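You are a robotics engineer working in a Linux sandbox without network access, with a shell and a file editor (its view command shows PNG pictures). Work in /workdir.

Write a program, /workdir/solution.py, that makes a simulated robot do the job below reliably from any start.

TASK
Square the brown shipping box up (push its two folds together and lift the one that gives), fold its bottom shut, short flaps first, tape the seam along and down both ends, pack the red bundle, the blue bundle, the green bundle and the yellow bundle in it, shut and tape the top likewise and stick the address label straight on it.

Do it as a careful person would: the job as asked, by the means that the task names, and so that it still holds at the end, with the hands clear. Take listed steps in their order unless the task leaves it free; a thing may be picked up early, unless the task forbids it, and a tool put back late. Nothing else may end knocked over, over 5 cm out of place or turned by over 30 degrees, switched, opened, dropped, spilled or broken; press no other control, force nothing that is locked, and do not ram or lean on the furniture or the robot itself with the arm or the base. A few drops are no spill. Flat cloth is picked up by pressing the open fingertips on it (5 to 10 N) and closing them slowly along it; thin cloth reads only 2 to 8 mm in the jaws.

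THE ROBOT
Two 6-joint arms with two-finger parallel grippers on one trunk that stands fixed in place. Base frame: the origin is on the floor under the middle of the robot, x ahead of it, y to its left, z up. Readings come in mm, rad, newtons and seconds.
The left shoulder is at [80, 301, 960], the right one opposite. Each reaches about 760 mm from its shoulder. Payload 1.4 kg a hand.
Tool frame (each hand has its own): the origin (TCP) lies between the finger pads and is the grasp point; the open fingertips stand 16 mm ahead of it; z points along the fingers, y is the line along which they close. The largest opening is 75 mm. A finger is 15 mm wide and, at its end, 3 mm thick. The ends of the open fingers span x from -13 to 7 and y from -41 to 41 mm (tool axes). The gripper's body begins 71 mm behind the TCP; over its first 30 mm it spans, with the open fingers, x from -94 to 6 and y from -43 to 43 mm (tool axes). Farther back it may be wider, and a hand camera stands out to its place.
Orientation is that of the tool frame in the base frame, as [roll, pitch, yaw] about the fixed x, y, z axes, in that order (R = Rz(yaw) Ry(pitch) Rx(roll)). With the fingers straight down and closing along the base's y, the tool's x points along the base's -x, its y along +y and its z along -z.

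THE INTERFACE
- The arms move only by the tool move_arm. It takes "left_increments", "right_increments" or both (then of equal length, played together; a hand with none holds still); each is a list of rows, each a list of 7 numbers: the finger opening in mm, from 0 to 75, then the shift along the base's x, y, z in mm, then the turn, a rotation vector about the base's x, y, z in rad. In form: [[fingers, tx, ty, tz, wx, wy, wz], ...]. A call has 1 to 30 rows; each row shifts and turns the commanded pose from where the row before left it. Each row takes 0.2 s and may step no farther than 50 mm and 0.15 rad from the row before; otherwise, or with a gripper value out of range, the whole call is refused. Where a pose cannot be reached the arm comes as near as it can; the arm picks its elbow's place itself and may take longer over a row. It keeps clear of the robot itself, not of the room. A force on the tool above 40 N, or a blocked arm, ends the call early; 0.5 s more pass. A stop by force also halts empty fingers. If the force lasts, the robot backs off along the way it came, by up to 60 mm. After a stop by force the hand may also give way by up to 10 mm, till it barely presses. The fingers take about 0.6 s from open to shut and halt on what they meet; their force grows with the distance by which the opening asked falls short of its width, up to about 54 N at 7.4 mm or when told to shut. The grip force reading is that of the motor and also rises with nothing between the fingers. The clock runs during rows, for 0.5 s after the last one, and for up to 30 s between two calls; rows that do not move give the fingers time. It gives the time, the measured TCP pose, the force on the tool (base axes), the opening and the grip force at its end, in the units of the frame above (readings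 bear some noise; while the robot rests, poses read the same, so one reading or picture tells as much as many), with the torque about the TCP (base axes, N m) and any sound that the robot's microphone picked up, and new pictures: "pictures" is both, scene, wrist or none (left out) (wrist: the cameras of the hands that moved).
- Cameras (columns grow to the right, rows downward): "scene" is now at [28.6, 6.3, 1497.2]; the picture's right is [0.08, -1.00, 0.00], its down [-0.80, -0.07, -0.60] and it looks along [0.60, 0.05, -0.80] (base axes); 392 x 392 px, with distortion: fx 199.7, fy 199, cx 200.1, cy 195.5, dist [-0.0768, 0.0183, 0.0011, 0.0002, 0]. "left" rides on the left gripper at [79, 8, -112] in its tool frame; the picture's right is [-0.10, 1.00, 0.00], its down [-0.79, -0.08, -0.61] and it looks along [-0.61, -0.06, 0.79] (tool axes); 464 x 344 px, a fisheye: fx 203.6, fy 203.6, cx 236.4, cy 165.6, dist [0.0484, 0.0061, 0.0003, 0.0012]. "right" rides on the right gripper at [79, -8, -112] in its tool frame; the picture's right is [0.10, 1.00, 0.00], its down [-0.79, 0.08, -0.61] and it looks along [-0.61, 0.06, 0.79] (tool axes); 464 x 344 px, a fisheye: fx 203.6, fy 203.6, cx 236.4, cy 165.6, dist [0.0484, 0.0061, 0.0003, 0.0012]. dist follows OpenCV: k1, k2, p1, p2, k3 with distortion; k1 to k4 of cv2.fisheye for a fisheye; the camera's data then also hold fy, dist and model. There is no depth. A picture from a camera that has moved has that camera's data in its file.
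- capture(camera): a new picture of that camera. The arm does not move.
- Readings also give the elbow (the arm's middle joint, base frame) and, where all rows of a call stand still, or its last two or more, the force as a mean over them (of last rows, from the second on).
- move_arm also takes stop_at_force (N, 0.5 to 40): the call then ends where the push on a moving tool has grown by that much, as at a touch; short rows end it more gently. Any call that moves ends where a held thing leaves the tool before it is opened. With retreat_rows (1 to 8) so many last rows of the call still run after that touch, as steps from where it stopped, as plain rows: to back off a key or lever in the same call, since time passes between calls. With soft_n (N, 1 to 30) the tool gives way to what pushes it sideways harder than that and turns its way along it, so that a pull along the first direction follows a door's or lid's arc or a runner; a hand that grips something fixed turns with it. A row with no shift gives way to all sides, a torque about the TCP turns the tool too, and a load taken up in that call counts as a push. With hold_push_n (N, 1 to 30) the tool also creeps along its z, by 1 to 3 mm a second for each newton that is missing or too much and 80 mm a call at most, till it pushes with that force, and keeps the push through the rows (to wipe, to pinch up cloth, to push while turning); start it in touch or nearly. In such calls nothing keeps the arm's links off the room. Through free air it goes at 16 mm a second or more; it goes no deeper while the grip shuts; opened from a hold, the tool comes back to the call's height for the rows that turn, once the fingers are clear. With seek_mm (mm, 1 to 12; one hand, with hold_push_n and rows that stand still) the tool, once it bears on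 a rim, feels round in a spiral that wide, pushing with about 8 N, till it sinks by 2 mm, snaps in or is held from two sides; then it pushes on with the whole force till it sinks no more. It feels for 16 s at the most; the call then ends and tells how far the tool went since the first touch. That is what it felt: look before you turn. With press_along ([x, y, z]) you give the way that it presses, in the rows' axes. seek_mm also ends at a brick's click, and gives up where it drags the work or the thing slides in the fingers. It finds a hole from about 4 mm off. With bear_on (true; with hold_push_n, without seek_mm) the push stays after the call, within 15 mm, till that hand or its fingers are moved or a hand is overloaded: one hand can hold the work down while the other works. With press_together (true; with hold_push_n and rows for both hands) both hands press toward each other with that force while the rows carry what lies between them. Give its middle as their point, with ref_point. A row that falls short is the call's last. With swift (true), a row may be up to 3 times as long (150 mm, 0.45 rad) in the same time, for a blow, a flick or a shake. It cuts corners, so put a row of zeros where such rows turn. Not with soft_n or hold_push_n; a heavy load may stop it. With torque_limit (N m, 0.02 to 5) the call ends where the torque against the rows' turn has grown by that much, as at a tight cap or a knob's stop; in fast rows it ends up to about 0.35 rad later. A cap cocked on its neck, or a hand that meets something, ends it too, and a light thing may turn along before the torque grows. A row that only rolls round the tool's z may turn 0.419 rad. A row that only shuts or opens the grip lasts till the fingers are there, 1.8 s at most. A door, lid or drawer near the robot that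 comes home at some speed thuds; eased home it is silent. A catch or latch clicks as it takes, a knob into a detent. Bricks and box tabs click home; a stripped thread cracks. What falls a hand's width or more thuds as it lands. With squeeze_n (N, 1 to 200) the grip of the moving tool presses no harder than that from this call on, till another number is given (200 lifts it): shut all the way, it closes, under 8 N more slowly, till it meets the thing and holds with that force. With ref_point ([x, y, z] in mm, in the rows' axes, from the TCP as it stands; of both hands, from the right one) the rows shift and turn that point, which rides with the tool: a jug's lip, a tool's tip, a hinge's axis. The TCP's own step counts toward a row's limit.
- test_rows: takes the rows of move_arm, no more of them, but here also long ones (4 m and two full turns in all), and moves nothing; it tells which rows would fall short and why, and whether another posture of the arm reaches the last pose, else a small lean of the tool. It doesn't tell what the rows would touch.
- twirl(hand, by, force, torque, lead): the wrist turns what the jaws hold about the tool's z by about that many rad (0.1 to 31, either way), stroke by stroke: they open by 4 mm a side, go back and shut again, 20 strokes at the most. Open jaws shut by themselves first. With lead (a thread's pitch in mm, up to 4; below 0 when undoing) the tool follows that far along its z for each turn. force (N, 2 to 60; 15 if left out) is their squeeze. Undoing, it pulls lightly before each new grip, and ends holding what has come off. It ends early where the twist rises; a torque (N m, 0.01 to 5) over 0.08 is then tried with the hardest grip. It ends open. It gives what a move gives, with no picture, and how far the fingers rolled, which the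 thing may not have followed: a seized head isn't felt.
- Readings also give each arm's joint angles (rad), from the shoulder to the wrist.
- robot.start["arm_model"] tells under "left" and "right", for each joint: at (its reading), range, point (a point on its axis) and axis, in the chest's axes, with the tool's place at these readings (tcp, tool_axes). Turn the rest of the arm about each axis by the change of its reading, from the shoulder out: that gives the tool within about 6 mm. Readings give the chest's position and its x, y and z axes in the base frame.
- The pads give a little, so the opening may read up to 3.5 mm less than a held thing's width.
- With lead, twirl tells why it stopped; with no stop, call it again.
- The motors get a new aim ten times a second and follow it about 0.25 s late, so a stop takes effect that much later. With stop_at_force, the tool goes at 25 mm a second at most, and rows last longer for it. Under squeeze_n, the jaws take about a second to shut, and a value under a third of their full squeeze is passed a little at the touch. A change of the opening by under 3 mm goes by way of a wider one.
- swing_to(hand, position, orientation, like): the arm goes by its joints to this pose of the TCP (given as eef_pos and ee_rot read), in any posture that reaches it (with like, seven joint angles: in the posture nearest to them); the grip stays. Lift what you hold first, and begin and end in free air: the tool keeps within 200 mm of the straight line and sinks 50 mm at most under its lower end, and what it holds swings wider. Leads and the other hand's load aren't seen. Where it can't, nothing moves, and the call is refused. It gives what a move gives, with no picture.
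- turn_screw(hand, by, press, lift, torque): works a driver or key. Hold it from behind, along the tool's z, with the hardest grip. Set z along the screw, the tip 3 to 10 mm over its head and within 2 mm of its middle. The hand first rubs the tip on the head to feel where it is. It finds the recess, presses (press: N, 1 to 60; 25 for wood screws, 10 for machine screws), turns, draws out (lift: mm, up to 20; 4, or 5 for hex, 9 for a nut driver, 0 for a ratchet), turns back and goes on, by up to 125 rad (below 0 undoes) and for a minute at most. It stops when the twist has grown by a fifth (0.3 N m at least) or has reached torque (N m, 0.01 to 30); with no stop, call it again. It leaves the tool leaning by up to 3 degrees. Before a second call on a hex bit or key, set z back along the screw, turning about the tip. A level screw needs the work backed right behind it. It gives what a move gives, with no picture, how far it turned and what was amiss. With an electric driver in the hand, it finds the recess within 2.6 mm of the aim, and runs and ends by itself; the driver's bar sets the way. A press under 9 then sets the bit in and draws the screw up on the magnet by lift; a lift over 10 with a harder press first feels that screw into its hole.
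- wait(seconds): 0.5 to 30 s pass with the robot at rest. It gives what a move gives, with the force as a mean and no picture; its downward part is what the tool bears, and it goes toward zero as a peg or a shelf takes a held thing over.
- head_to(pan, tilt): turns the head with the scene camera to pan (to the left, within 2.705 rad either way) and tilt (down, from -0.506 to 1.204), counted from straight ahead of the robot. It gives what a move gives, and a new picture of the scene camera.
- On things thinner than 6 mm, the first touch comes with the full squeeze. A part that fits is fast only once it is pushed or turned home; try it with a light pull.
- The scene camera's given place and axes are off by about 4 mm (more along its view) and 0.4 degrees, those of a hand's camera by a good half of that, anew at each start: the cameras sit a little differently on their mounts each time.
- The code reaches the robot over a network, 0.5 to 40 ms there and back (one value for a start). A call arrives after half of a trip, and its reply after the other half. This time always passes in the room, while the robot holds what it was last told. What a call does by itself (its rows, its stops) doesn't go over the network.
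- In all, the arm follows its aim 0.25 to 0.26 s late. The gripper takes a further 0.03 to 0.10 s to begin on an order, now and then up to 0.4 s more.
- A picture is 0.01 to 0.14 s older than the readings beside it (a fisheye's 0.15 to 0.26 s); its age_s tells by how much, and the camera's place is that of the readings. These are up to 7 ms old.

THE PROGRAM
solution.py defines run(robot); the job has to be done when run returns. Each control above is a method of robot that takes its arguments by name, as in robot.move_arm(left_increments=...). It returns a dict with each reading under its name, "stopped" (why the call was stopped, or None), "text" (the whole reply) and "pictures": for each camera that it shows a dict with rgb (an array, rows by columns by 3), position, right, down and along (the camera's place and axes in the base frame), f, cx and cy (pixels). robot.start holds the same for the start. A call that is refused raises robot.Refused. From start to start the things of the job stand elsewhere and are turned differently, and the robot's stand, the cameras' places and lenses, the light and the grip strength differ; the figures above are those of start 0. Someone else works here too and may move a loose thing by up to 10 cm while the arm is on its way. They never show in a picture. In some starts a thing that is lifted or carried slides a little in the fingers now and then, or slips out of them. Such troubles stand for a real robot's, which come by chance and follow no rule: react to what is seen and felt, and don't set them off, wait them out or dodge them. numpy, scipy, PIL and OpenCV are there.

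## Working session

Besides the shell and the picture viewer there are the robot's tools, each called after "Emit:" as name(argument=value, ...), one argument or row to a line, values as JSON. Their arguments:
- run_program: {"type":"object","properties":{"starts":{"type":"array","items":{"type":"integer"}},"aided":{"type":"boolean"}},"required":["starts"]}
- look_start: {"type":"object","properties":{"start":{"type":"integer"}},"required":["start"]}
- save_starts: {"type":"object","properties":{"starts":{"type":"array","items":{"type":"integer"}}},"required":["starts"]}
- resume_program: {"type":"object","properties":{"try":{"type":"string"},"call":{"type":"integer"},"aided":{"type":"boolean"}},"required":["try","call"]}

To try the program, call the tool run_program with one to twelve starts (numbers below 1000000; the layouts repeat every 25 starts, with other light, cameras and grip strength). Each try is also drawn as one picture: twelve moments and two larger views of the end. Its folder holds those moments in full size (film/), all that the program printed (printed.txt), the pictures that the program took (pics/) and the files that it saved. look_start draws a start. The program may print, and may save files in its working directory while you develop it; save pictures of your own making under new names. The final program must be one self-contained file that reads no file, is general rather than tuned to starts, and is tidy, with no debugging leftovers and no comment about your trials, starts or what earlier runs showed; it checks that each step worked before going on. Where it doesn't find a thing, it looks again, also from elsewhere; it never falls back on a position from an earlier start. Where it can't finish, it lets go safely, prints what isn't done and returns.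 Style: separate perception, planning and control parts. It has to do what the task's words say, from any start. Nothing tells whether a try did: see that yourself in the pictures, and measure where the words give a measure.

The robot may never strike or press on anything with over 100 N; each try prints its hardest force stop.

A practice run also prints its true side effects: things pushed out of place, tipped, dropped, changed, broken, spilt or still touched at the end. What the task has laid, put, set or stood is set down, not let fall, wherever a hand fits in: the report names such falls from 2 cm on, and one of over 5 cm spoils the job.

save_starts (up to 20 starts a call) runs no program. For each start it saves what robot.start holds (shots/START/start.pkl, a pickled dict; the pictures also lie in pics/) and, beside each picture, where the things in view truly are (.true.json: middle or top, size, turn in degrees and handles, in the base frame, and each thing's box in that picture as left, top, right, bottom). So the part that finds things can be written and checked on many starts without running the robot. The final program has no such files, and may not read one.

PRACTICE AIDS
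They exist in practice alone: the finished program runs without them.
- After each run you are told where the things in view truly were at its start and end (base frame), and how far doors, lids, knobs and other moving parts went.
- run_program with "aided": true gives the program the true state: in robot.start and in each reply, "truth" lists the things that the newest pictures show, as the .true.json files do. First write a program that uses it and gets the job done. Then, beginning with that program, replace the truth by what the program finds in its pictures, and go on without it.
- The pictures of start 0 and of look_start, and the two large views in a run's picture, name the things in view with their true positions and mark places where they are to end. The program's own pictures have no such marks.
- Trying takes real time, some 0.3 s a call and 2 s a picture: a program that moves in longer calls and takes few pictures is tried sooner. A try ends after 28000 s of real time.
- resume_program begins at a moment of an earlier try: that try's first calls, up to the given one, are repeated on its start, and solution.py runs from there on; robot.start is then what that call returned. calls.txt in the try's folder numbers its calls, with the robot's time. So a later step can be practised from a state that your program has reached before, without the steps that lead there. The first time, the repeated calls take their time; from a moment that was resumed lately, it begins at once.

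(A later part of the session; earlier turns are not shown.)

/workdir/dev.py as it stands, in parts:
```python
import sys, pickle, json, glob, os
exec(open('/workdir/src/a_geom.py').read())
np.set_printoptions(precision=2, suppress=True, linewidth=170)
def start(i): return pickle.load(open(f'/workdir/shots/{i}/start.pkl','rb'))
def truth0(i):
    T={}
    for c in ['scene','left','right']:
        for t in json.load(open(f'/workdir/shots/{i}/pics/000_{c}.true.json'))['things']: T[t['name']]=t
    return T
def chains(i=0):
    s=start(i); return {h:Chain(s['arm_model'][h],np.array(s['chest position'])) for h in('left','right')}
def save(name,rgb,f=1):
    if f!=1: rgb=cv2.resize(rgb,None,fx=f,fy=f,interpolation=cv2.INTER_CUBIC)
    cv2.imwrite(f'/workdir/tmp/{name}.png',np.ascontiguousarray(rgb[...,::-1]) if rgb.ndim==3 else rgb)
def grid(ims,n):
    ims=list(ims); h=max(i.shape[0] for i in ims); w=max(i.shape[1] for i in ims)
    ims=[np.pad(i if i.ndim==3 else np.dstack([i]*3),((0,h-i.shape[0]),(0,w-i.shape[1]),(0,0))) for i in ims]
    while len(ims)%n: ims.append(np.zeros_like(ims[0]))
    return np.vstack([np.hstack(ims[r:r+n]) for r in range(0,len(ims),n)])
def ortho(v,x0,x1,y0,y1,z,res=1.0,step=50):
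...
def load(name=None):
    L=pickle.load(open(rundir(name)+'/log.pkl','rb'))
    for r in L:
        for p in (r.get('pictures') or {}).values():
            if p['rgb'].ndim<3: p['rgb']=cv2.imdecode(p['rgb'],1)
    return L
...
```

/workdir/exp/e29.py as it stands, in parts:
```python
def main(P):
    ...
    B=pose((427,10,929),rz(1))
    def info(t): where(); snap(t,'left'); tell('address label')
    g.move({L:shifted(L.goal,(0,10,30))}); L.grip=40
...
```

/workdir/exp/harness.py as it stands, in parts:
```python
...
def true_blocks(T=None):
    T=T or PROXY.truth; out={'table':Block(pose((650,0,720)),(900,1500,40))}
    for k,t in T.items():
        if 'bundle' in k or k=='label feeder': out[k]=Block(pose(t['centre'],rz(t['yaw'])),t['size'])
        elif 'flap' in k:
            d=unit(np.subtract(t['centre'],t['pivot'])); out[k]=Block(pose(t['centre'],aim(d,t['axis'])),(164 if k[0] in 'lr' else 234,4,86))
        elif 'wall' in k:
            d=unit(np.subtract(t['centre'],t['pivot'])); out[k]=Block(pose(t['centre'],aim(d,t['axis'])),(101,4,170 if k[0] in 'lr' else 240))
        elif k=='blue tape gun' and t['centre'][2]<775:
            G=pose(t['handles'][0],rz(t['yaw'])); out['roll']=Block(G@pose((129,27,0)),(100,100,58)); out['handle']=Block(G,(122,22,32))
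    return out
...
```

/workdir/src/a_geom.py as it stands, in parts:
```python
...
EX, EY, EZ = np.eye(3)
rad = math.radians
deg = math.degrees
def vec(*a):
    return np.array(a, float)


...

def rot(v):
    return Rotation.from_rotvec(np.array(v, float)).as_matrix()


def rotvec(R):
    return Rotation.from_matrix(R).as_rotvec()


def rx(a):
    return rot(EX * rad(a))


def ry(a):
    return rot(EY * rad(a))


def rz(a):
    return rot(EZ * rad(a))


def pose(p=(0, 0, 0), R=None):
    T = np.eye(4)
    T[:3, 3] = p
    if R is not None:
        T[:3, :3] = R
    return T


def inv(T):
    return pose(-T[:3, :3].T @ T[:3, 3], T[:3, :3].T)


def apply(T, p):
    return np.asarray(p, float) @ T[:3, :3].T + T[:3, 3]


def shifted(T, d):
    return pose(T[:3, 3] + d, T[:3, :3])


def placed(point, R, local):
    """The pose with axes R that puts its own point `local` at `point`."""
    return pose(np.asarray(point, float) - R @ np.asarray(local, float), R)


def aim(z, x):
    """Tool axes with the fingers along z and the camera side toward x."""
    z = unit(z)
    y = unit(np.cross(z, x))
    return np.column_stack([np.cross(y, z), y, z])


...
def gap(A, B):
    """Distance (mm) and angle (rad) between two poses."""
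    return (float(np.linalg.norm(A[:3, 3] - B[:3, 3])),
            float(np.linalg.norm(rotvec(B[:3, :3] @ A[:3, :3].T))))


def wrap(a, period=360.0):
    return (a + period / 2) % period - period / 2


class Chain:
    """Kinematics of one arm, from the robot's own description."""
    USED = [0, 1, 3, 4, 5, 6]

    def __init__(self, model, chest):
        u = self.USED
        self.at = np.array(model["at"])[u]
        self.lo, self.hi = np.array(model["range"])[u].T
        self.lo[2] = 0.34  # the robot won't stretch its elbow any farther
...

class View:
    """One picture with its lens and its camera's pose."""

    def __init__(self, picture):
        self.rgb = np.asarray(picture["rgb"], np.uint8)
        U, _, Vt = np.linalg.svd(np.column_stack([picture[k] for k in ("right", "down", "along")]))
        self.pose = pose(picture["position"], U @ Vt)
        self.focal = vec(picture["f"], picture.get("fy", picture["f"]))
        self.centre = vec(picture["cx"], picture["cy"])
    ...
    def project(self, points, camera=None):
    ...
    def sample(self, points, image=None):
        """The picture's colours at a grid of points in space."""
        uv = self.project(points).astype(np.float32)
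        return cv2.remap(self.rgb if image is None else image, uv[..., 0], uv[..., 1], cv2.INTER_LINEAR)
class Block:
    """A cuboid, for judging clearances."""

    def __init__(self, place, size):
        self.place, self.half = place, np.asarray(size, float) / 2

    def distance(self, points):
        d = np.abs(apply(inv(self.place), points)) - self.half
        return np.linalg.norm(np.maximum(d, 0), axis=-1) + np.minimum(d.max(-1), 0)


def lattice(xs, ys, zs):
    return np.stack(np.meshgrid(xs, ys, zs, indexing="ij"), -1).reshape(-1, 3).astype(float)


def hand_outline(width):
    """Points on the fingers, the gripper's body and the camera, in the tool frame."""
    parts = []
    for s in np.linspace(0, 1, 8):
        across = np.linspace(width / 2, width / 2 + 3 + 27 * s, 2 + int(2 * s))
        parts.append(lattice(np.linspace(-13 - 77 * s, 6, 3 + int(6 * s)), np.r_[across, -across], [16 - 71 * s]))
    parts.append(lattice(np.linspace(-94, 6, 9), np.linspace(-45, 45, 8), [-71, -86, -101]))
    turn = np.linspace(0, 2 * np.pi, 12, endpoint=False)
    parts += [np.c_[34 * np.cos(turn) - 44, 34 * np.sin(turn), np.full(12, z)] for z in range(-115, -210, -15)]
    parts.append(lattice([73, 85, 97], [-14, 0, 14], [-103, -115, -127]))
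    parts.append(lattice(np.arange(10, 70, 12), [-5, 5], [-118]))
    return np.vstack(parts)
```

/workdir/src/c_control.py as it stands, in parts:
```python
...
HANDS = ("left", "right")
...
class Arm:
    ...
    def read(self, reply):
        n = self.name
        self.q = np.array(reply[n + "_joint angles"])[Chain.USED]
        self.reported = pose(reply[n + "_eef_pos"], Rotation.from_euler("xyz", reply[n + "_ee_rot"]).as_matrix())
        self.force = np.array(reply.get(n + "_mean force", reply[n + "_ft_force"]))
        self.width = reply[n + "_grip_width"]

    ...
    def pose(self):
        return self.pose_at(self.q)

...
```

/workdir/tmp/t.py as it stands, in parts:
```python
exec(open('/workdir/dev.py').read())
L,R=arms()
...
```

View /workdir/tmp/a.png

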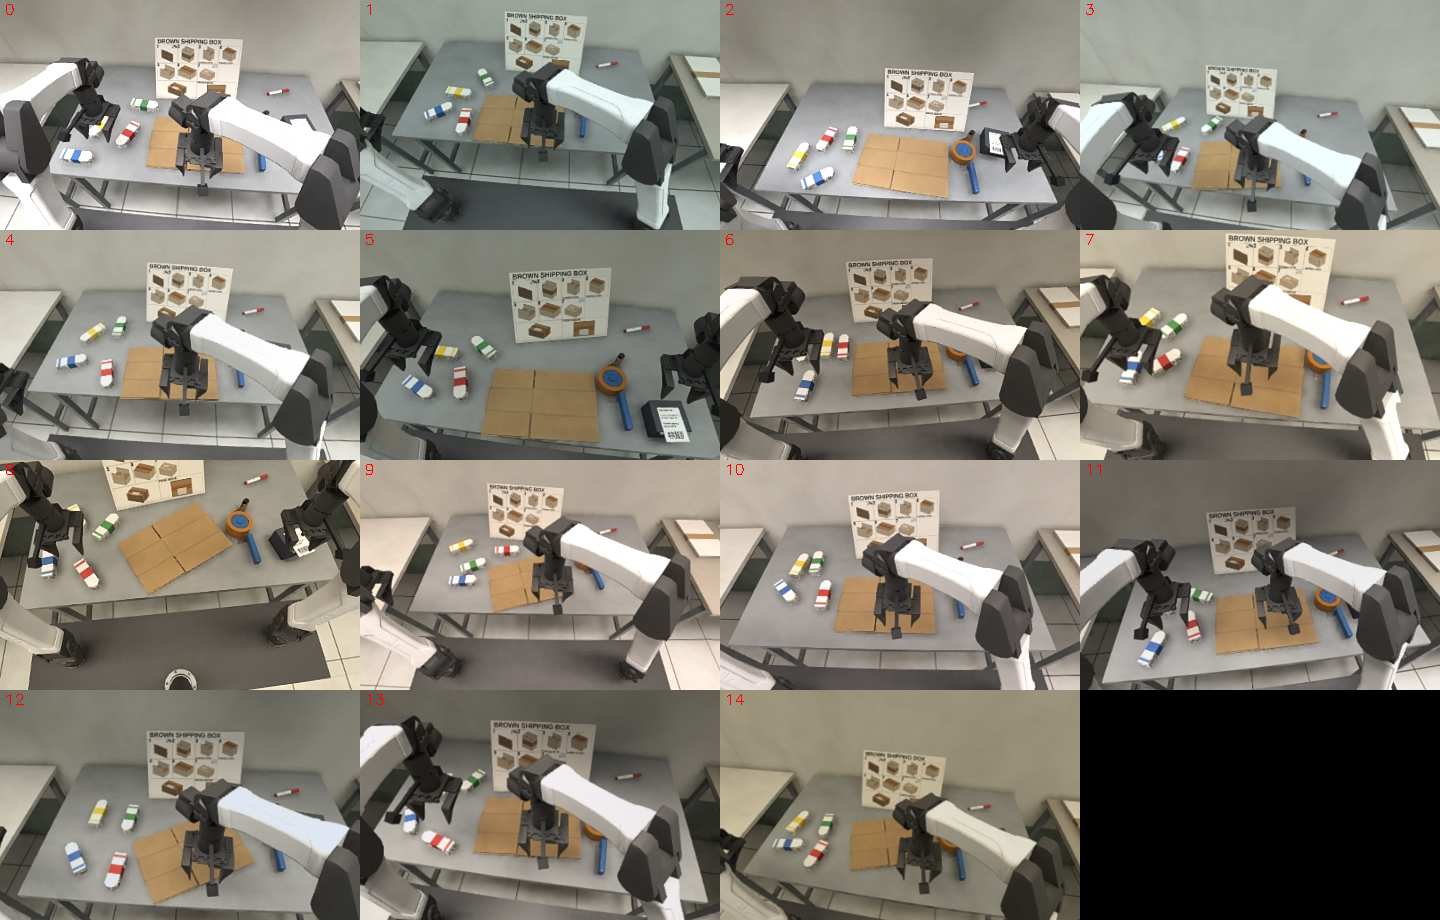

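```bash
cd /workdir; cat > tmp/m.py <<'E'
exec(open('/workdir/dev.py').read())
ims=[]
def patch(v,c,R,n=300):
    o=v.pose[:3,3]; A=aim(c-o,np.cross(c-o,EZ)); g=np.linspace(-R,R,n); U,V=np.meshgrid(g,g)
    return v.sample(c+U[...,None]*A[:,0]+V[...,None]*A[:,1])
for i in (0,3,5,7,8,11,13):
    v=View(start(i)['pictures']['left']); T=truth0(i)
    for k,t in T.items():
        if 'bundle' in k:
            u=v.project(vec(*t['centre']))
            if 90<u[0]<380 and 50<u[1]<150: ims.append(patch(v,vec(*t['centre']),90))
save('a',grid(ims[:8],4))
for i in range(15):
    T=truth0(i); print(i,*[f"{k[0]}({t['centre'][0]:.0f},{t['centre'][1]:.0f}) r{math.hypot(t['centre'][0]-60,t['centre'][1]-300):.0f} d{wrap(t['yaw']-deg(math.atan2(t['centre'][1]-300,t['centre'][0]-60)),180):.0f}" for k,t in T.items() if 'bundle' in k])
L=load('036')
for r in L:
    for c,p in r['pictures'].items():
        if c=='left': print(r['n'],p['rgb'][300:330,200:260].mean((0,1)),p['rgb'].mean((0,1)))
L=pickle.load(open('runs/003_start6/log.pkl','rb'))
for r in L[:30]:
    for c,p in r['pictures'].items():
        if c=='left': print(p['rgb'][300:330,200:260].mean((0,1)),np.median(p['rgb'][:150],(0,1)))
E
python3 tmp/m.py
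```

```text
0 r(516,282) r456 d-21 b(388,471) r370 d60 g(700,239) r643 d89 y(550,419) r504 d-44
1 r(452,400) r405 d-12 b(502,543) r504 d-83 g(739,366) r682 d30 y(625,480) r593 d67
2 r(523,386) r471 d-28 b(322,364) r270 d-70 g(534,267) r475 d3 y(424,489) r410 d-37
3 r(430,460) r403 d-28 b(467,596) r503 d-7 g(678,374) r622 d-37 y(655,596) r665 d-69
4 r(454,350) r397 d7 b(510,534) r507 d81 g(744,361) r687 d-6 y(689,492) r658 d-53
5 r(381,363) r327 d7 b(339,519) r355 d30 g(563,322) r503 d50 y(517,492) r496 d66
6 r(571,227) r516 d9 b(379,372) r327 d-24 g(566,431) r523 d1 y(589,305) r529 d-4
7 r(385,399) r340 d-65 b(354,515) r364 d-37 g(553,409) r505 d-45 y(568,540) r562 d-53
8 r(370,320) r311 d30 b(444,486) r427 d-20 g(591,252) r533 d-32 y(657,386) r603 d17
9 r(683,198) r631 d-75 b(477,403) r430 d81 g(574,369) r519 d-73 y(718,472) r680 d-76
10 r(490,344) r432 d-6 b(501,522) r494 d21 g(676,424) r628 d-8 y(659,504) r633 d-28
11 r(451,224) r398 d28 b(369,366) r316 d-35 g(608,211) r555 d77 y(552,377) r498 d70
12 r(368,257) r311 d3 b(410,424) r371 d16 g(610,252) r552 d1 y(635,395) r583 d-12
13 r(352,441) r324 d48 b(434,594) r476 d-15 g(673,406) r622 d-37 y(629,528) r613 d-18
14 r(392,443) r361 d-35 b(421,597) r467 d62 g(558,465) r525 d-11 y(558,618) r591 d-45
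324 [28.96 26.75 22.41] [124.75 108.35  83.79]
326 [30.97 28.54 24.1 ] [130.2  113.3   87.67]
328 [29.92 27.66 23.27] [128.25 111.79  86.61]
330 [30.12 27.82 23.42] [130.17 113.71  88.34]
332 [28.5  26.44 22.11] [126.04 110.18  85.48]
334 [30.28 28.05 23.63] [132.58 116.05  90.33]
336 [29.22 27.03 22.64] [130.35 114.25  88.85]
339 [32.45 30.25 25.73] [140.93 125.4   99.93]
346 [32.35 30.63 26.15] [139.69 123.3   97.41]
352 [30.8  28.86 24.7 ] [132.51 118.46  95.46]
[38.57 37.42 33.6 ] [173. 168. 157.]
[33.3  32.21 28.7 ] [185. 178. 165.]
[22.9  22.51 19.89] [140. 135. 117.]
[28.81 28.08 25.02] [154. 134. 114.]
[24.86 23.85 20.51] [148. 141. 120.]
[26.76 25.58 21.79] [145. 138. 118.]
[26.84 25.8  21.99] [144. 139. 111.]
[22.46 21.86 19.16] [133. 127. 109.]
[40.71 39.3  35.28] [151. 135. 105.]
[27.38 26.45 22.82] [144. 138. 116.]
[23.4  22.44 19.36] [147. 142. 125.]
[30.44 29.53 25.68] [153. 147. 121.]
[36.13 35.2  31.73] [137. 133. 113.]
[24.54 23.75 20.49] [155. 145. 121.]
[41.93 40.92 37.22] [147. 142. 115.]
[30.42 29.36 25.63] [158. 148. 128.]
[37.03 36.13 32.73] [139. 134. 106.]
[58.23 56.61 51.78] [154. 143. 114.]
[41.59 40.19 36.12] [165. 143. 103.]
[21.64 20.84 17.85] [141. 130. 111.]
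[35.24 34.5  30.96] [133. 130. 111.]
[26.77 26.01 22.81] [149. 142. 116.]
[24.71 23.84 20.71] [149. 142. 119.]
[27.3  26.63 23.45] [150. 134. 109.]
[23.46 22.41 19.14] [145. 136. 116.]
[30.52 29.75 26.54] [136. 127.  96.]
```

View /workdir/tmp/a.png

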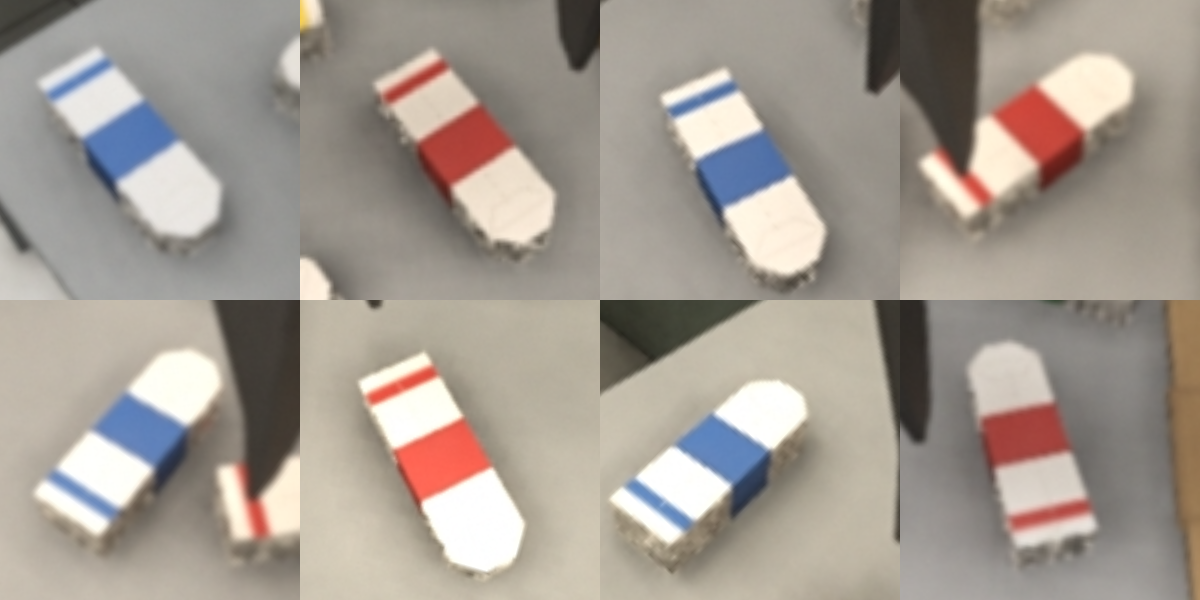

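```bash
cd /workdir; mkdir -p old; cp src/*.py exp/harness.py dry.py old/; python3 - <<'E'
s=open('/workdir/src/a_geom.py').read()
a=s.index('def rot(v):'); b=s.index('def pose(')
s=s[:a]+'''def rot(v):
    return cv2.Rodrigues(np.array(v, float))[0]


def rotvec(R):
    return Rotation.from_matrix(R).as_rotvec()


def rx(a):
    return rot(EX * rad(a))


def ry(a):
    return rot(EY * rad(a))


def rz(a):
    return rot(EZ * rad(a))


def bearing(v):
    """Which way a vector points over the floor, in degrees."""
    return deg(math.atan2(v[1], v[0]))


'''+s[b:]
a=s.index('def apply('); b=s.index('def shifted(')
s=s[:a]+'''def apply(T, p):
    """Points of the frame T (or of each of several frames) in the outer frame."""
    origin = T[:3, 3] if T.ndim == 2 else T[:, None, :3, 3]
    return np.asarray(p, float) @ np.swapaxes(T[..., :3, :3], -1, -2) + origin


def nudged(T, x, y, yaw):
    """T, slid over the table and turned on the spot."""
    return pose(T[:3, 3] + (x, y, 0), rz(yaw) @ T[:3, :3])


'''+s[b:]
a=s.index('class Chain:'); b=s.index('class View:')
s=s[:a]+'''def lattice(xs, ys, zs):
    return np.stack(np.meshgrid(xs, ys, zs, indexing="ij"), -1).reshape(-1, 3).astype(float)


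class Block:
    """A cuboid."""
    CUBE = lattice((-1, 1), (-1, 1), (-1, 1))

    def __init__(self, place, size):
        self.place, self.half = place, np.asarray(size, float) / 2

    @property
    def corners(self):
        return apply(self.place, self.CUBE * self.half)

    def distance(self, points):
        d = np.abs(apply(inv(self.place), points)) - self.half
        return np.linalg.norm(np.maximum(d, 0), axis=-1) + np.minimum(d.max(-1), 0)


class Chain:
    """Kinematics of one arm, from the robot's own description. Takes single values or stacks of them."""
    USED = [0, 1, 3, 4, 5, 6]

    def __init__(self, model, chest):
        at, points, axes = (np.array(model[k])[self.USED] for k in ("at", "point", "axis"))
        self.lo, self.hi = np.array(model["range"])[self.USED].T
        self.lo[2] = 0.34  # the robot won't stretch its elbow any farther
        self.sense = np.sign(axes[0, 2])
        self.base = vec(*points[0, :2], points[1, 2]) + chest
        self.shoulder = np.linalg.norm(points[1, :2] - points[0, :2])
        self.upper, self.fore = np.linalg.norm(points[2:4] - points[1:3], axis=1)
        self.crank = at[1] + at[2] - math.acos((points[3, 2] - points[2, 2]) / self.fore)
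        wrist = points[4] + axes[4] * (axes[4] @ (points[3] - points[4]))
        self.knuckle = np.linalg.norm(wrist - points[3])
        self.tcp = np.array(model["tool_axes"]) @ (model["tcp"] - wrist) * (1, 0, 1)

    def forward(self, q):
        """Tool pose, and a point on and the direction of each joint axis."""
        q = np.moveaxis(np.asarray(q, float), -1, 0)[..., None]
        out = np.cos(q[0]) * EX + self.sense * np.sin(q[0]) * EY
        side = np.cos(q[0]) * EY - self.sense * np.sin(q[0]) * EX

        def leaning(angle):
            return np.sin(angle) * out + np.cos(angle) * EZ

        pitch = q[1] + q[2] + q[3]
        ahead, under = leaning(pitch), leaning(pitch + np.pi / 2)
        z = np.sin(q[4]) * ahead + self.sense * np.cos(q[4]) * side
        across = np.sin(q[4]) * side - self.sense * np.cos(q[4]) * ahead
        R = np.stack([np.cos(q[5]) * under - np.sin(q[5]) * across,
                      np.cos(q[5]) * across + np.sin(q[5]) * under, z], -1)
        links = [0 * out, self.shoulder * out, self.upper * leaning(q[1]),
                 self.fore * leaning(q[1] + q[2] - self.crank), self.knuckle * ahead, 0 * out]
        points = self.base + np.cumsum(np.stack(links, -2), -2)
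        T = np.zeros(R.shape[:-2] + (4, 4))
        T[..., :3, :3], T[..., :3, 3], T[..., 3, 3] = R, points[..., 5, :] + R @ self.tcp, 1
        return T, points, np.stack([self.sense * EZ + 0 * out, side, side, side, self.sense * under, -z], -2)

    def inverse(self, T):
        """Joint angles, elbow up, for a tool pose. They lie out of range if it can't be reached."""
        x, z = T[..., :3, 0], T[..., :3, 2]
        wrist = T[..., :3, 3] - T[..., :3, :3] @ self.tcp - self.base
        turn = np.arctan2(wrist[..., 1], wrist[..., 0])

        def in_plane(v):
            c, s = np.cos(turn), np.sin(turn)
            return v[..., 2] + 1j * (c * v[..., 0] + s * v[..., 1]), c * v[..., 1] - s * v[..., 0]

        (z_in, z_side), (x_in, x_side) = in_plane(z), in_plane(x)
        pitch = np.angle(-z_in) + np.pi
        span = in_plane(wrist)[0] - 1j * self.shoulder - self.knuckle * np.exp(1j * pitch)
        c = (np.abs(span) ** 2 - self.upper ** 2 - self.fore ** 2) / (2 * self.upper * self.fore)
        bend = np.arccos(np.clip(c, -1, 1)) - np.sqrt(2 * np.maximum(c - 1, 0))
        lean = np.angle(span / (self.upper + self.fore * np.exp(1j * bend)))
        swivel = np.arccos(np.clip(self.sense * z_side, -1, 1))
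        roll = np.arctan2(-x_side, np.sin(swivel) * (x_in * np.exp(-1j * pitch)).imag)
        elbow = bend + self.crank
        return np.stack([self.sense * turn, lean, elbow, pitch - lean - elbow, swivel, roll], -1)

    def slack(self, q):
        """How far (rad) the joints stay inside their ranges."""
        return np.minimum(q - self.lo, self.hi - q).min(-1)


'''+s[b:]
s=s[:s.index('class Block:\n    """A cuboid, for')]+'\n\n'
open('/workdir/src/a_geom.py','w').write(s)
E
cat > tmp/m.py <<'E'
exec(open('/workdir/dev.py').read())
C=chains(0); print(C['left'].__dict__,C['right'].__dict__)
for run in ('025','018','036'):
  L=load(run)
  for h in HANDS:
    R=[r for r in L if h+'_eef_pos' in r]
    q=np.array([r[h+'_joint angles'] for r in R])[:,Chain.USED]; T,p,a=C[h].forward(q)
    e=np.array([gap(t,pose(r[h+'_eef_pos'],Rotation.from_euler('xyz',r[h+'_ee_rot']).as_matrix())) for t,r in zip(T,R)])
    J=np.array([rotvec(C[h].forward(q[3]+1e-4*d)[0][:3,:3]@T[3,:3,:3].T)*1e4 for d in np.eye(6)])
    print(run,h,e.max(0)*(1,57),np.abs(C[h].inverse(T)-q).max(),np.abs(J-a[3]).max())
import timeit
print(timeit.timeit(lambda:C[h].forward(q[0]),number=1000),timeit.timeit(lambda:C[h].inverse(T[0]),number=1000))
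E
python3 tmp/m.py
```

```text
{'lo': array([-2.58, -1.54,  0.34, -1.54,  0.03, -2.06]), 'hi': array([3.02, 2.06, 3.05, 1.54, 3.11, 2.06]), 'sense': np.float64(-1.0), 'base': array([ 60.1, 300. , 960.1]), 'shoulder': np.float64(20.006249023742555), 'upper': np.float64(263.9574776360768), 'fore': np.float64(252.19906819812002), 'crank': np.float64(0.24042639844118652), 'knuckle': np.float64(74.02631752302158), 'tcp': array([ 43.93,   0.  , 166.25])} {'lo': array([-2.58, -1.54,  0.34, -1.54,  0.03, -2.06]), 'hi': array([3.02, 2.06, 3.05, 1.54, 3.11, 2.06]), 'sense': np.float64(1.0), 'base': array([  60.1, -300. ,  960.1]), 'shoulder': np.float64(20.026232796010323), 'upper': np.float64(264.0012310577358), 'fore': np.float64(252.24246272188194), 'crank': np.float64(0.23980619128212144), 'knuckle': np.float64(73.94293657823349), 'tcp': array([ 43.93,   0.  , 166.36])}
025 left [0.83 0.14] 7.771561172376096e-16 3.92119670067359e-12
025 right [ 87.   164.71] 1.3322676295501878e-15 2.5374147227807953e-12
018 left [0.85 0.22] 8.881784197001252e-16 2.8566038423605278e-12
018 right [ 88.09 177.25] 5.551115123125783e-16 2.011169009108471e-12
036 left [0.95 0.13] 8.881784197001252e-16 1.9630963521422018e-12
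036 right [ 88.26 178.84] 7.91033905045424e-16 2.1600499167107046e-12
0.061649596000279416 0.040133416999196925
```

```bash
cd /workdir; python3 - <<'E'
s=open('/workdir/src/a_geom.py').read()
s=s.replace('''        R = np.stack([np.cos(q[5]) * under - np.sin(q[5]) * across,
                      np.cos(q[5]) * across + np.sin(q[5]) * under, z], -1)''','''        c, s = np.cos(q[5]), self.sense * np.sin(q[5])
        R = np.stack([c * under + s * across, c * across - s * under, z], -1)''')
s=s.replace('''        return T, points, np.stack([self.sense * EZ + 0 * out, side, side, side, self.sense * under, -z], -2)''','''        axes = [self.sense * EZ + 0 * out, side, side, side, self.sense * under, self.sense * z]
        return T, points, np.stack(axes, -2)''')
s=s.replace("np.arctan2(-x_side,","np.arctan2(self.sense * x_side,")
open('/workdir/src/a_geom.py','w').write(s)
E
python3 tmp/m.py | tail -7; grep -h "meet\|itself" runs/*/out.txt | sort | uniq -c | head; python3 - <<'E'
exec(open('/workdir/dev.py').read())
for i in range(15):
    s=start(i); print(i,s['head pan, tilt'],s['left_eef_pos'],s['right_eef_pos'],np.round(s['left_ee_rot'],1),np.round(s['right_ee_rot'],1),s['chest position'],s['pictures']['scene']['f'],s['pictures']['left']['f'])
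L=load('032'); print([r['text'] for r in L if r.get('heard')][0][:1500])
E
```

```text
025 left [0.83 0.14] 7.771561172376096e-16 3.92119670067359e-12
025 right [1.13 0.23] 1.3322676295501878e-15 2.259858966624506e-12
018 left [0.85 0.22] 8.881784197001252e-16 2.8566038423605278e-12
018 right [1.08 0.16] 5.551115123125783e-16 2.011169009108471e-12
036 left [0.95 0.13] 8.881784197001252e-16 1.9630963521422018e-12
036 right [0.85 0.18] 9.367506770274758e-16 2.4376056728669937e-12
0.05794978599988099 0.03831548800008022
      1   [275] ! left hand out of reach, approached as far as the arm can: row 28 (row 28: the arm would meet the robot's body; short by 4.0 mm and 0.017 rad)
      1   [276] ! left hand out of reach, approached as far as the arm can: row 1 (row 1: the arm would meet the robot's body; short by 34.0 mm and 0.14 rad)
0 [0.084, 0.925] [369.2, 312.5, 955.1] [269.5, -25.5, 955.7] [3.1 0.  3.1] [ 3.1 -0.  -3.1] [0.1, 0.0, 960.1] 199.7 203.6
1 [0.089, 1.033] [199.7, 616.8, 951.6] [270.0, 23.3, 955.8] [ 3.1  0.  -3.1] [ 3.1  0.  -3.1] [-0.1, 0.2, 960.1] 186.2 203.6
2 [0.037, 0.894] [187.8, 519.7, 1008.6] [305.2, -379.7, 952.9] [ 3.1 -0.  -3.1] [-3.1 -0.   3.1] [0.1, 0.0, 959.8] 182.0 203.6
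3 [0.12, 0.826] [246.8, 374.7, 1004.9] [265.5, 44.6, 957.1] [ 3.1 -0.   3.1] [ 3.1 -0.  -3.1] [0.0, -0.0, 960.0] 173.1 203.6
4 [0.058, 0.929] [182.9, 524.0, 976.7] [270.4, 7.9, 977.0] [ 3.1  0.  -3.1] [ 3.1  0.  -3.1] [-0.0, -0.1, 959.9] 196.8 203.6
5 [0.113, 0.955] [294.4, 392.6, 995.5] [315.4, -346.9, 951.0] [3.1 0.  3.1] [-3.1 -0.   3.1] [-0.0, 0.0, 960.0] 214.8 203.6
6 [-0.075, 0.991] [301.4, 253.6, 1019.7] [266.3, -48.2, 955.2] [-3.1  0.   3.1] [ 3.1 -0.  -3.1] [0.0, 0.1, 959.9] 186.5 203.6
7 [0.079, 1.052] [259.7, 372.0, 953.7] [266.5, 50.5, 956.4] [3.1 0.  3.1] [ 3.1  0.  -3.1] [0.1, 0.1, 959.9] 223.7 203.6
8 [-0.106, 1.201] [352.6, 297.2, 954.7] [297.0, -399.9, 954.9] [3.1 0.  3.1] [ 3.1 -0.   3.1] [0.1, 0.0, 960.0] 204.7 203.6
9 [0.012, 1.037] [245.7, 596.1, 956.2] [269.6, -36.6, 984.3] [ 3.1  0.  -3.1] [-3.1  0.  -3.1] [0.1, -0.1, 960.1] 170.0 203.6
10 [0.014, 0.956] [208.2, 616.5, 955.6] [269.1, 20.9, 956.1] [ 3.1  0.  -3.1] [ 3.1 -0.  -3.1] [0.0, -0.0, 959.8] 202.7 203.6
11 [-0.113, 0.888] [334.6, 209.5, 987.1] [317.5, -96.3, 955.4] [-3.1  0.   3.1] [ 3.1  0.  -3.1] [0.1, 0.1, 960.1] 202.2 203.6
12 [0.058, 0.88] [264.0, 581.0, 956.3] [270.1, -37.6, 956.5] [ 3.1  0.  -3.1] [ 3.1  0.  -3.1] [0.1, -0.1, 960.0] 224.1 203.6
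13 [0.136, 0.97] [309.7, 332.1, 1009.1] [266.0, 44.6, 957.0] [3.1 0.  3.1] [ 3.1 -0.  -3.1] [-0.1, -0.0, 960.2] 218.5 203.6
14 [0.155, 0.833] [185.8, 627.2, 954.0] [270.5, 2.0, 956.0] [ 3.1 -0.  -3.1] [ 3.1 -0.  -3.1] [-0.2, 0.1, 959.8] 189.5 203.6
time: 427.0
left_eef_pos: [466.2, 102.9, 942.3]
left_ee_rot: [3.101, 0.982, 1.373]
left_ft_force: [-3.6, -0.6, 9.9]
left_wrist_torque: [-0.09, -0.01, 0.0]
left_grip_width: 74.6
left_finger_force: 0.0
left_joint angles: [0.197, 0.623, 0.0, 1.304, 1.141, 0.59, -1.51]
left_elbow: [230.5, 263.6, 1173.5]
right_eef_pos: [264.1, 119.4, 1085.9]
right_ee_rot: [3.045, 1.48, -2.11]
right_ft_force: [3.0, 4.3, -3.9]
right_wrist_torque: [0.08, 0.03, 0.06]
right_grip_width: 21.8
right_finger_force: 59.3
right_joint angles: [1.112, -0.119, 0.0, 2.213, -0.435, 1.557, 0.007]
right_elbow: [54.5, -312.4, 1222.6]
right joints allow a turn about the tool's z of: [1.92, -1.92]
chest position: [-0.1, 0.1, 959.9]
chest axes: [[1.0, 0.0, 0.0001], [0.0, 1.0, 0.0], [-0.0001, 0.0, 1.0]]
head pan, tilt: [-0.075, 0.991]
heard: snap
```

View /workdir/runs/036_start6/film.png

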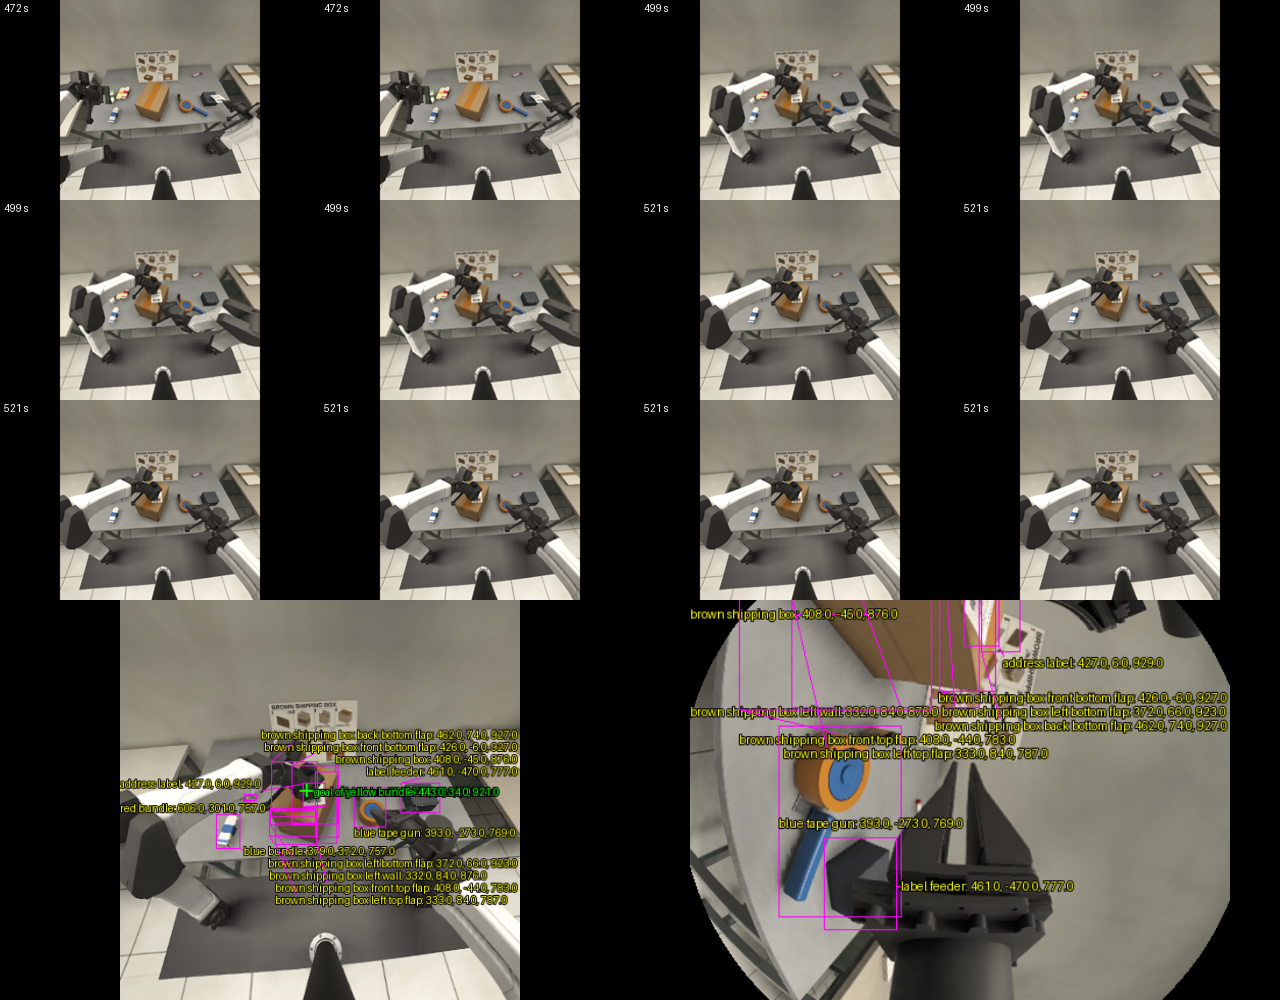

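```bash
cd /workdir; cat > tmp/m.py <<'E'
exec(open('/workdir/dev.py').read())
L=pickle.load(open('runs/003_start6/log.pkl','rb'))
v=View(L[2]['pictures']['scene']); print(v.pose)
ims=[ortho(v,-250,300,-520,520,893,2)]
for r in L:
    for c,p in r['pictures'].items():
        if c!='scene':
            w=View(p); u=w.project(vec(120,0,893))
            if 30<u[0]<430 and 10<u[1]<300 and len(ims)<4: ims.append(ortho(w,-250,300,-520,520,893,2)); print(w.pose[:3,3])
for i in range(15):
  for c in HANDS:
    w=View(start(i)['pictures'][c]); u=w.project(vec(120,0,893))
    if 30<u[0]<430 and 10<u[1]<300 and len(ims)<4: ims.append(ortho(w,-250,300,-520,520,893,2)); print(w.pose[:3,3])
ims.append(ortho(View(start(8)['pictures']['scene']),-250,300,-520,520,893,2))
save('a',grid(ims,2))
import subprocess
d=subprocess.getoutput('grep -l meet runs/*/out.txt').split('/')[1]; print(d)
for r in load(d):
    if r['n'] in(275,276): print(r['left_eef_pos'],chains()['left'].forward(np.array(r['left_joint angles'])[Chain.USED])[:2])
E
python3 tmp/m.py
```

```text
[[  -0.     -0.84    0.54   24.3 ]
 [  -1.      0.     -0.     -0.1 ]
 [   0.     -0.54   -0.84 1491.8 ]
 [   0.      0.      0.      1.  ]]
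[ 309.5  383.9 1063.2]
[ 280.9  409.2 1037.7]
[ 240.4  245.3 1033.2]
030_start6
[199.8, 193.7, 987.1] (array([[ -0.32,   0.82,   0.47, 199.87],
       [  0.54,   0.57,  -0.62, 193.77],
       [ -0.77,   0.06,  -0.63, 987.53],
       [  0.  ,   0.  ,   0.  ,   1.  ]]), array([[  60.1 ,  300.  ,  960.1 ],
       [  78.87,  293.06,  960.1 ],
       [-136.64,  372.71, 1090.06],
       [  85.24,  290.71, 1177.54],
       [ 135.37,  272.18, 1126.32],
       [ 135.37,  272.18, 1126.32]]))
[200.6, 193.7, 987.4] (array([[ -0.33,   0.82,   0.48, 201.05],
       [  0.54,   0.58,  -0.61, 193.57],
       [ -0.78,   0.06,  -0.63, 987.47],
       [  0.  ,   0.  ,   0.  ,   1.  ]]), array([[  60.1 ,  300.  ,  960.1 ],
       [  78.87,  293.06,  960.1 ],
       [-136.88,  372.8 , 1089.6 ],
       [  85.16,  290.74, 1176.61],
       [ 135.62,  272.09, 1125.76],
       [ 135.62,  272.09, 1125.76]]))
```

View /workdir/tmp/a.png

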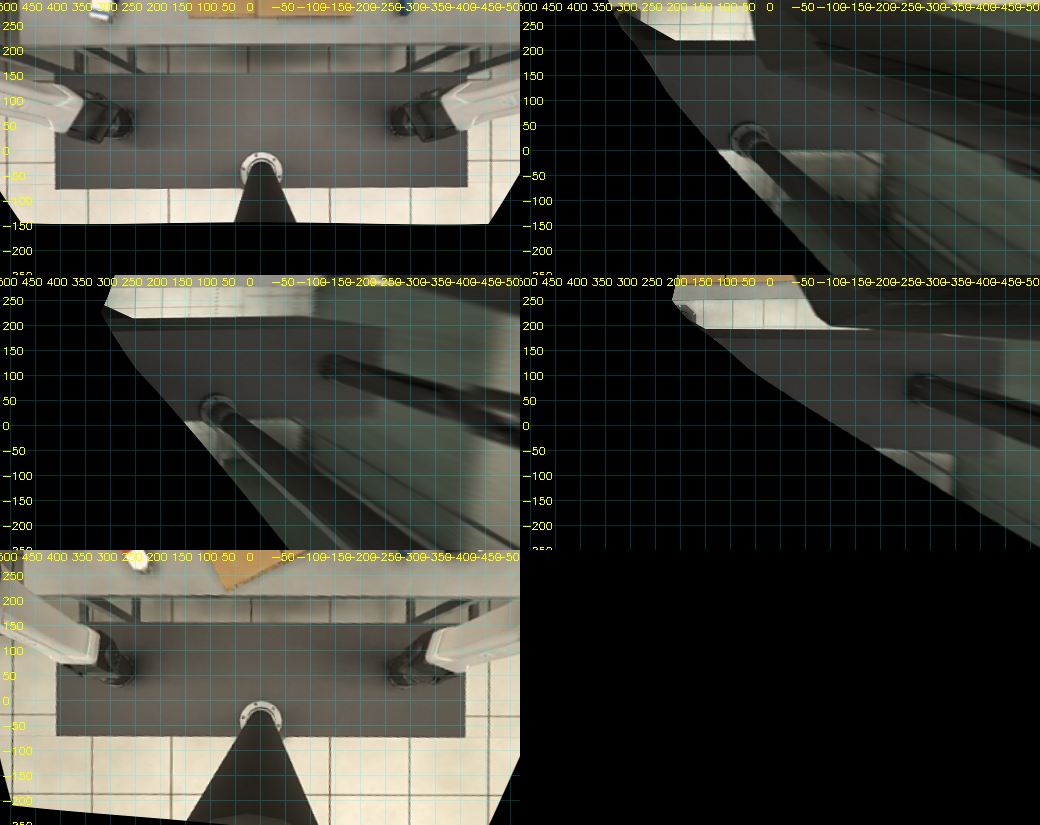

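```bash
cd /workdir; cat > tmp/m.py <<'E'
exec(open('/workdir/dev.py').read())
ims=[]
def patch(v,c,R,n=380):
    o=v.pose[:3,3]; A=aim(c-o,np.cross(c-o,EZ)); g=np.linspace(-R,R,n); U,V=np.meshgrid(g,g)
    return v.sample(c+U[...,None]*A[:,0]+V[...,None]*A[:,1])
def flat(v,T,x0,x1,y0,y1,z,res):
    X,Y=np.meshgrid(np.arange(x0,x1,res),np.arange(y1,y0,-res)); im=v.sample(apply(T,np.dstack([X,Y,X*0+z]))).copy()
    for x in range(int(x0/20)*20,x1,20):
        for y in range(int(y0/20)*20,y1,20): cv2.circle(im,(int((x-x0)/res),int((y1-y)/res)),2 if x%100==0 and y==0 else 0,(255,0,255),-1)
    return im
G=[];F=[]
for i in range(15):
    v=View(start(i)['pictures']['right']); T=truth0(i)
    t=T.get('blue tape gun')
    if t and 'handles' in t:
        u=v.project(vec(*t['centre'])); G.append((np.linalg.norm(u-(236,90)),i,v,pose(t['handles'][0],rz(t['yaw']))))
    t=T.get('address label')
    if t:
        u=v.project(vec(*t['centre'])); F.append((np.linalg.norm(u-(236,90)),i,v,pose(t['centre'],rz(wrap(t['yaw']+90,180)))))
for _,i,v,T in sorted(G)[:3]: ims.append(flat(v,T,-80,280,-80,110,27,.9))
for _,i,v,T in sorted(F)[:3]: ims.append(flat(v,T,-90,130,-85,85,0,.55))
save('a',grid(ims,3))
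E
python3 tmp/m.py
```

```text
(no output)
```

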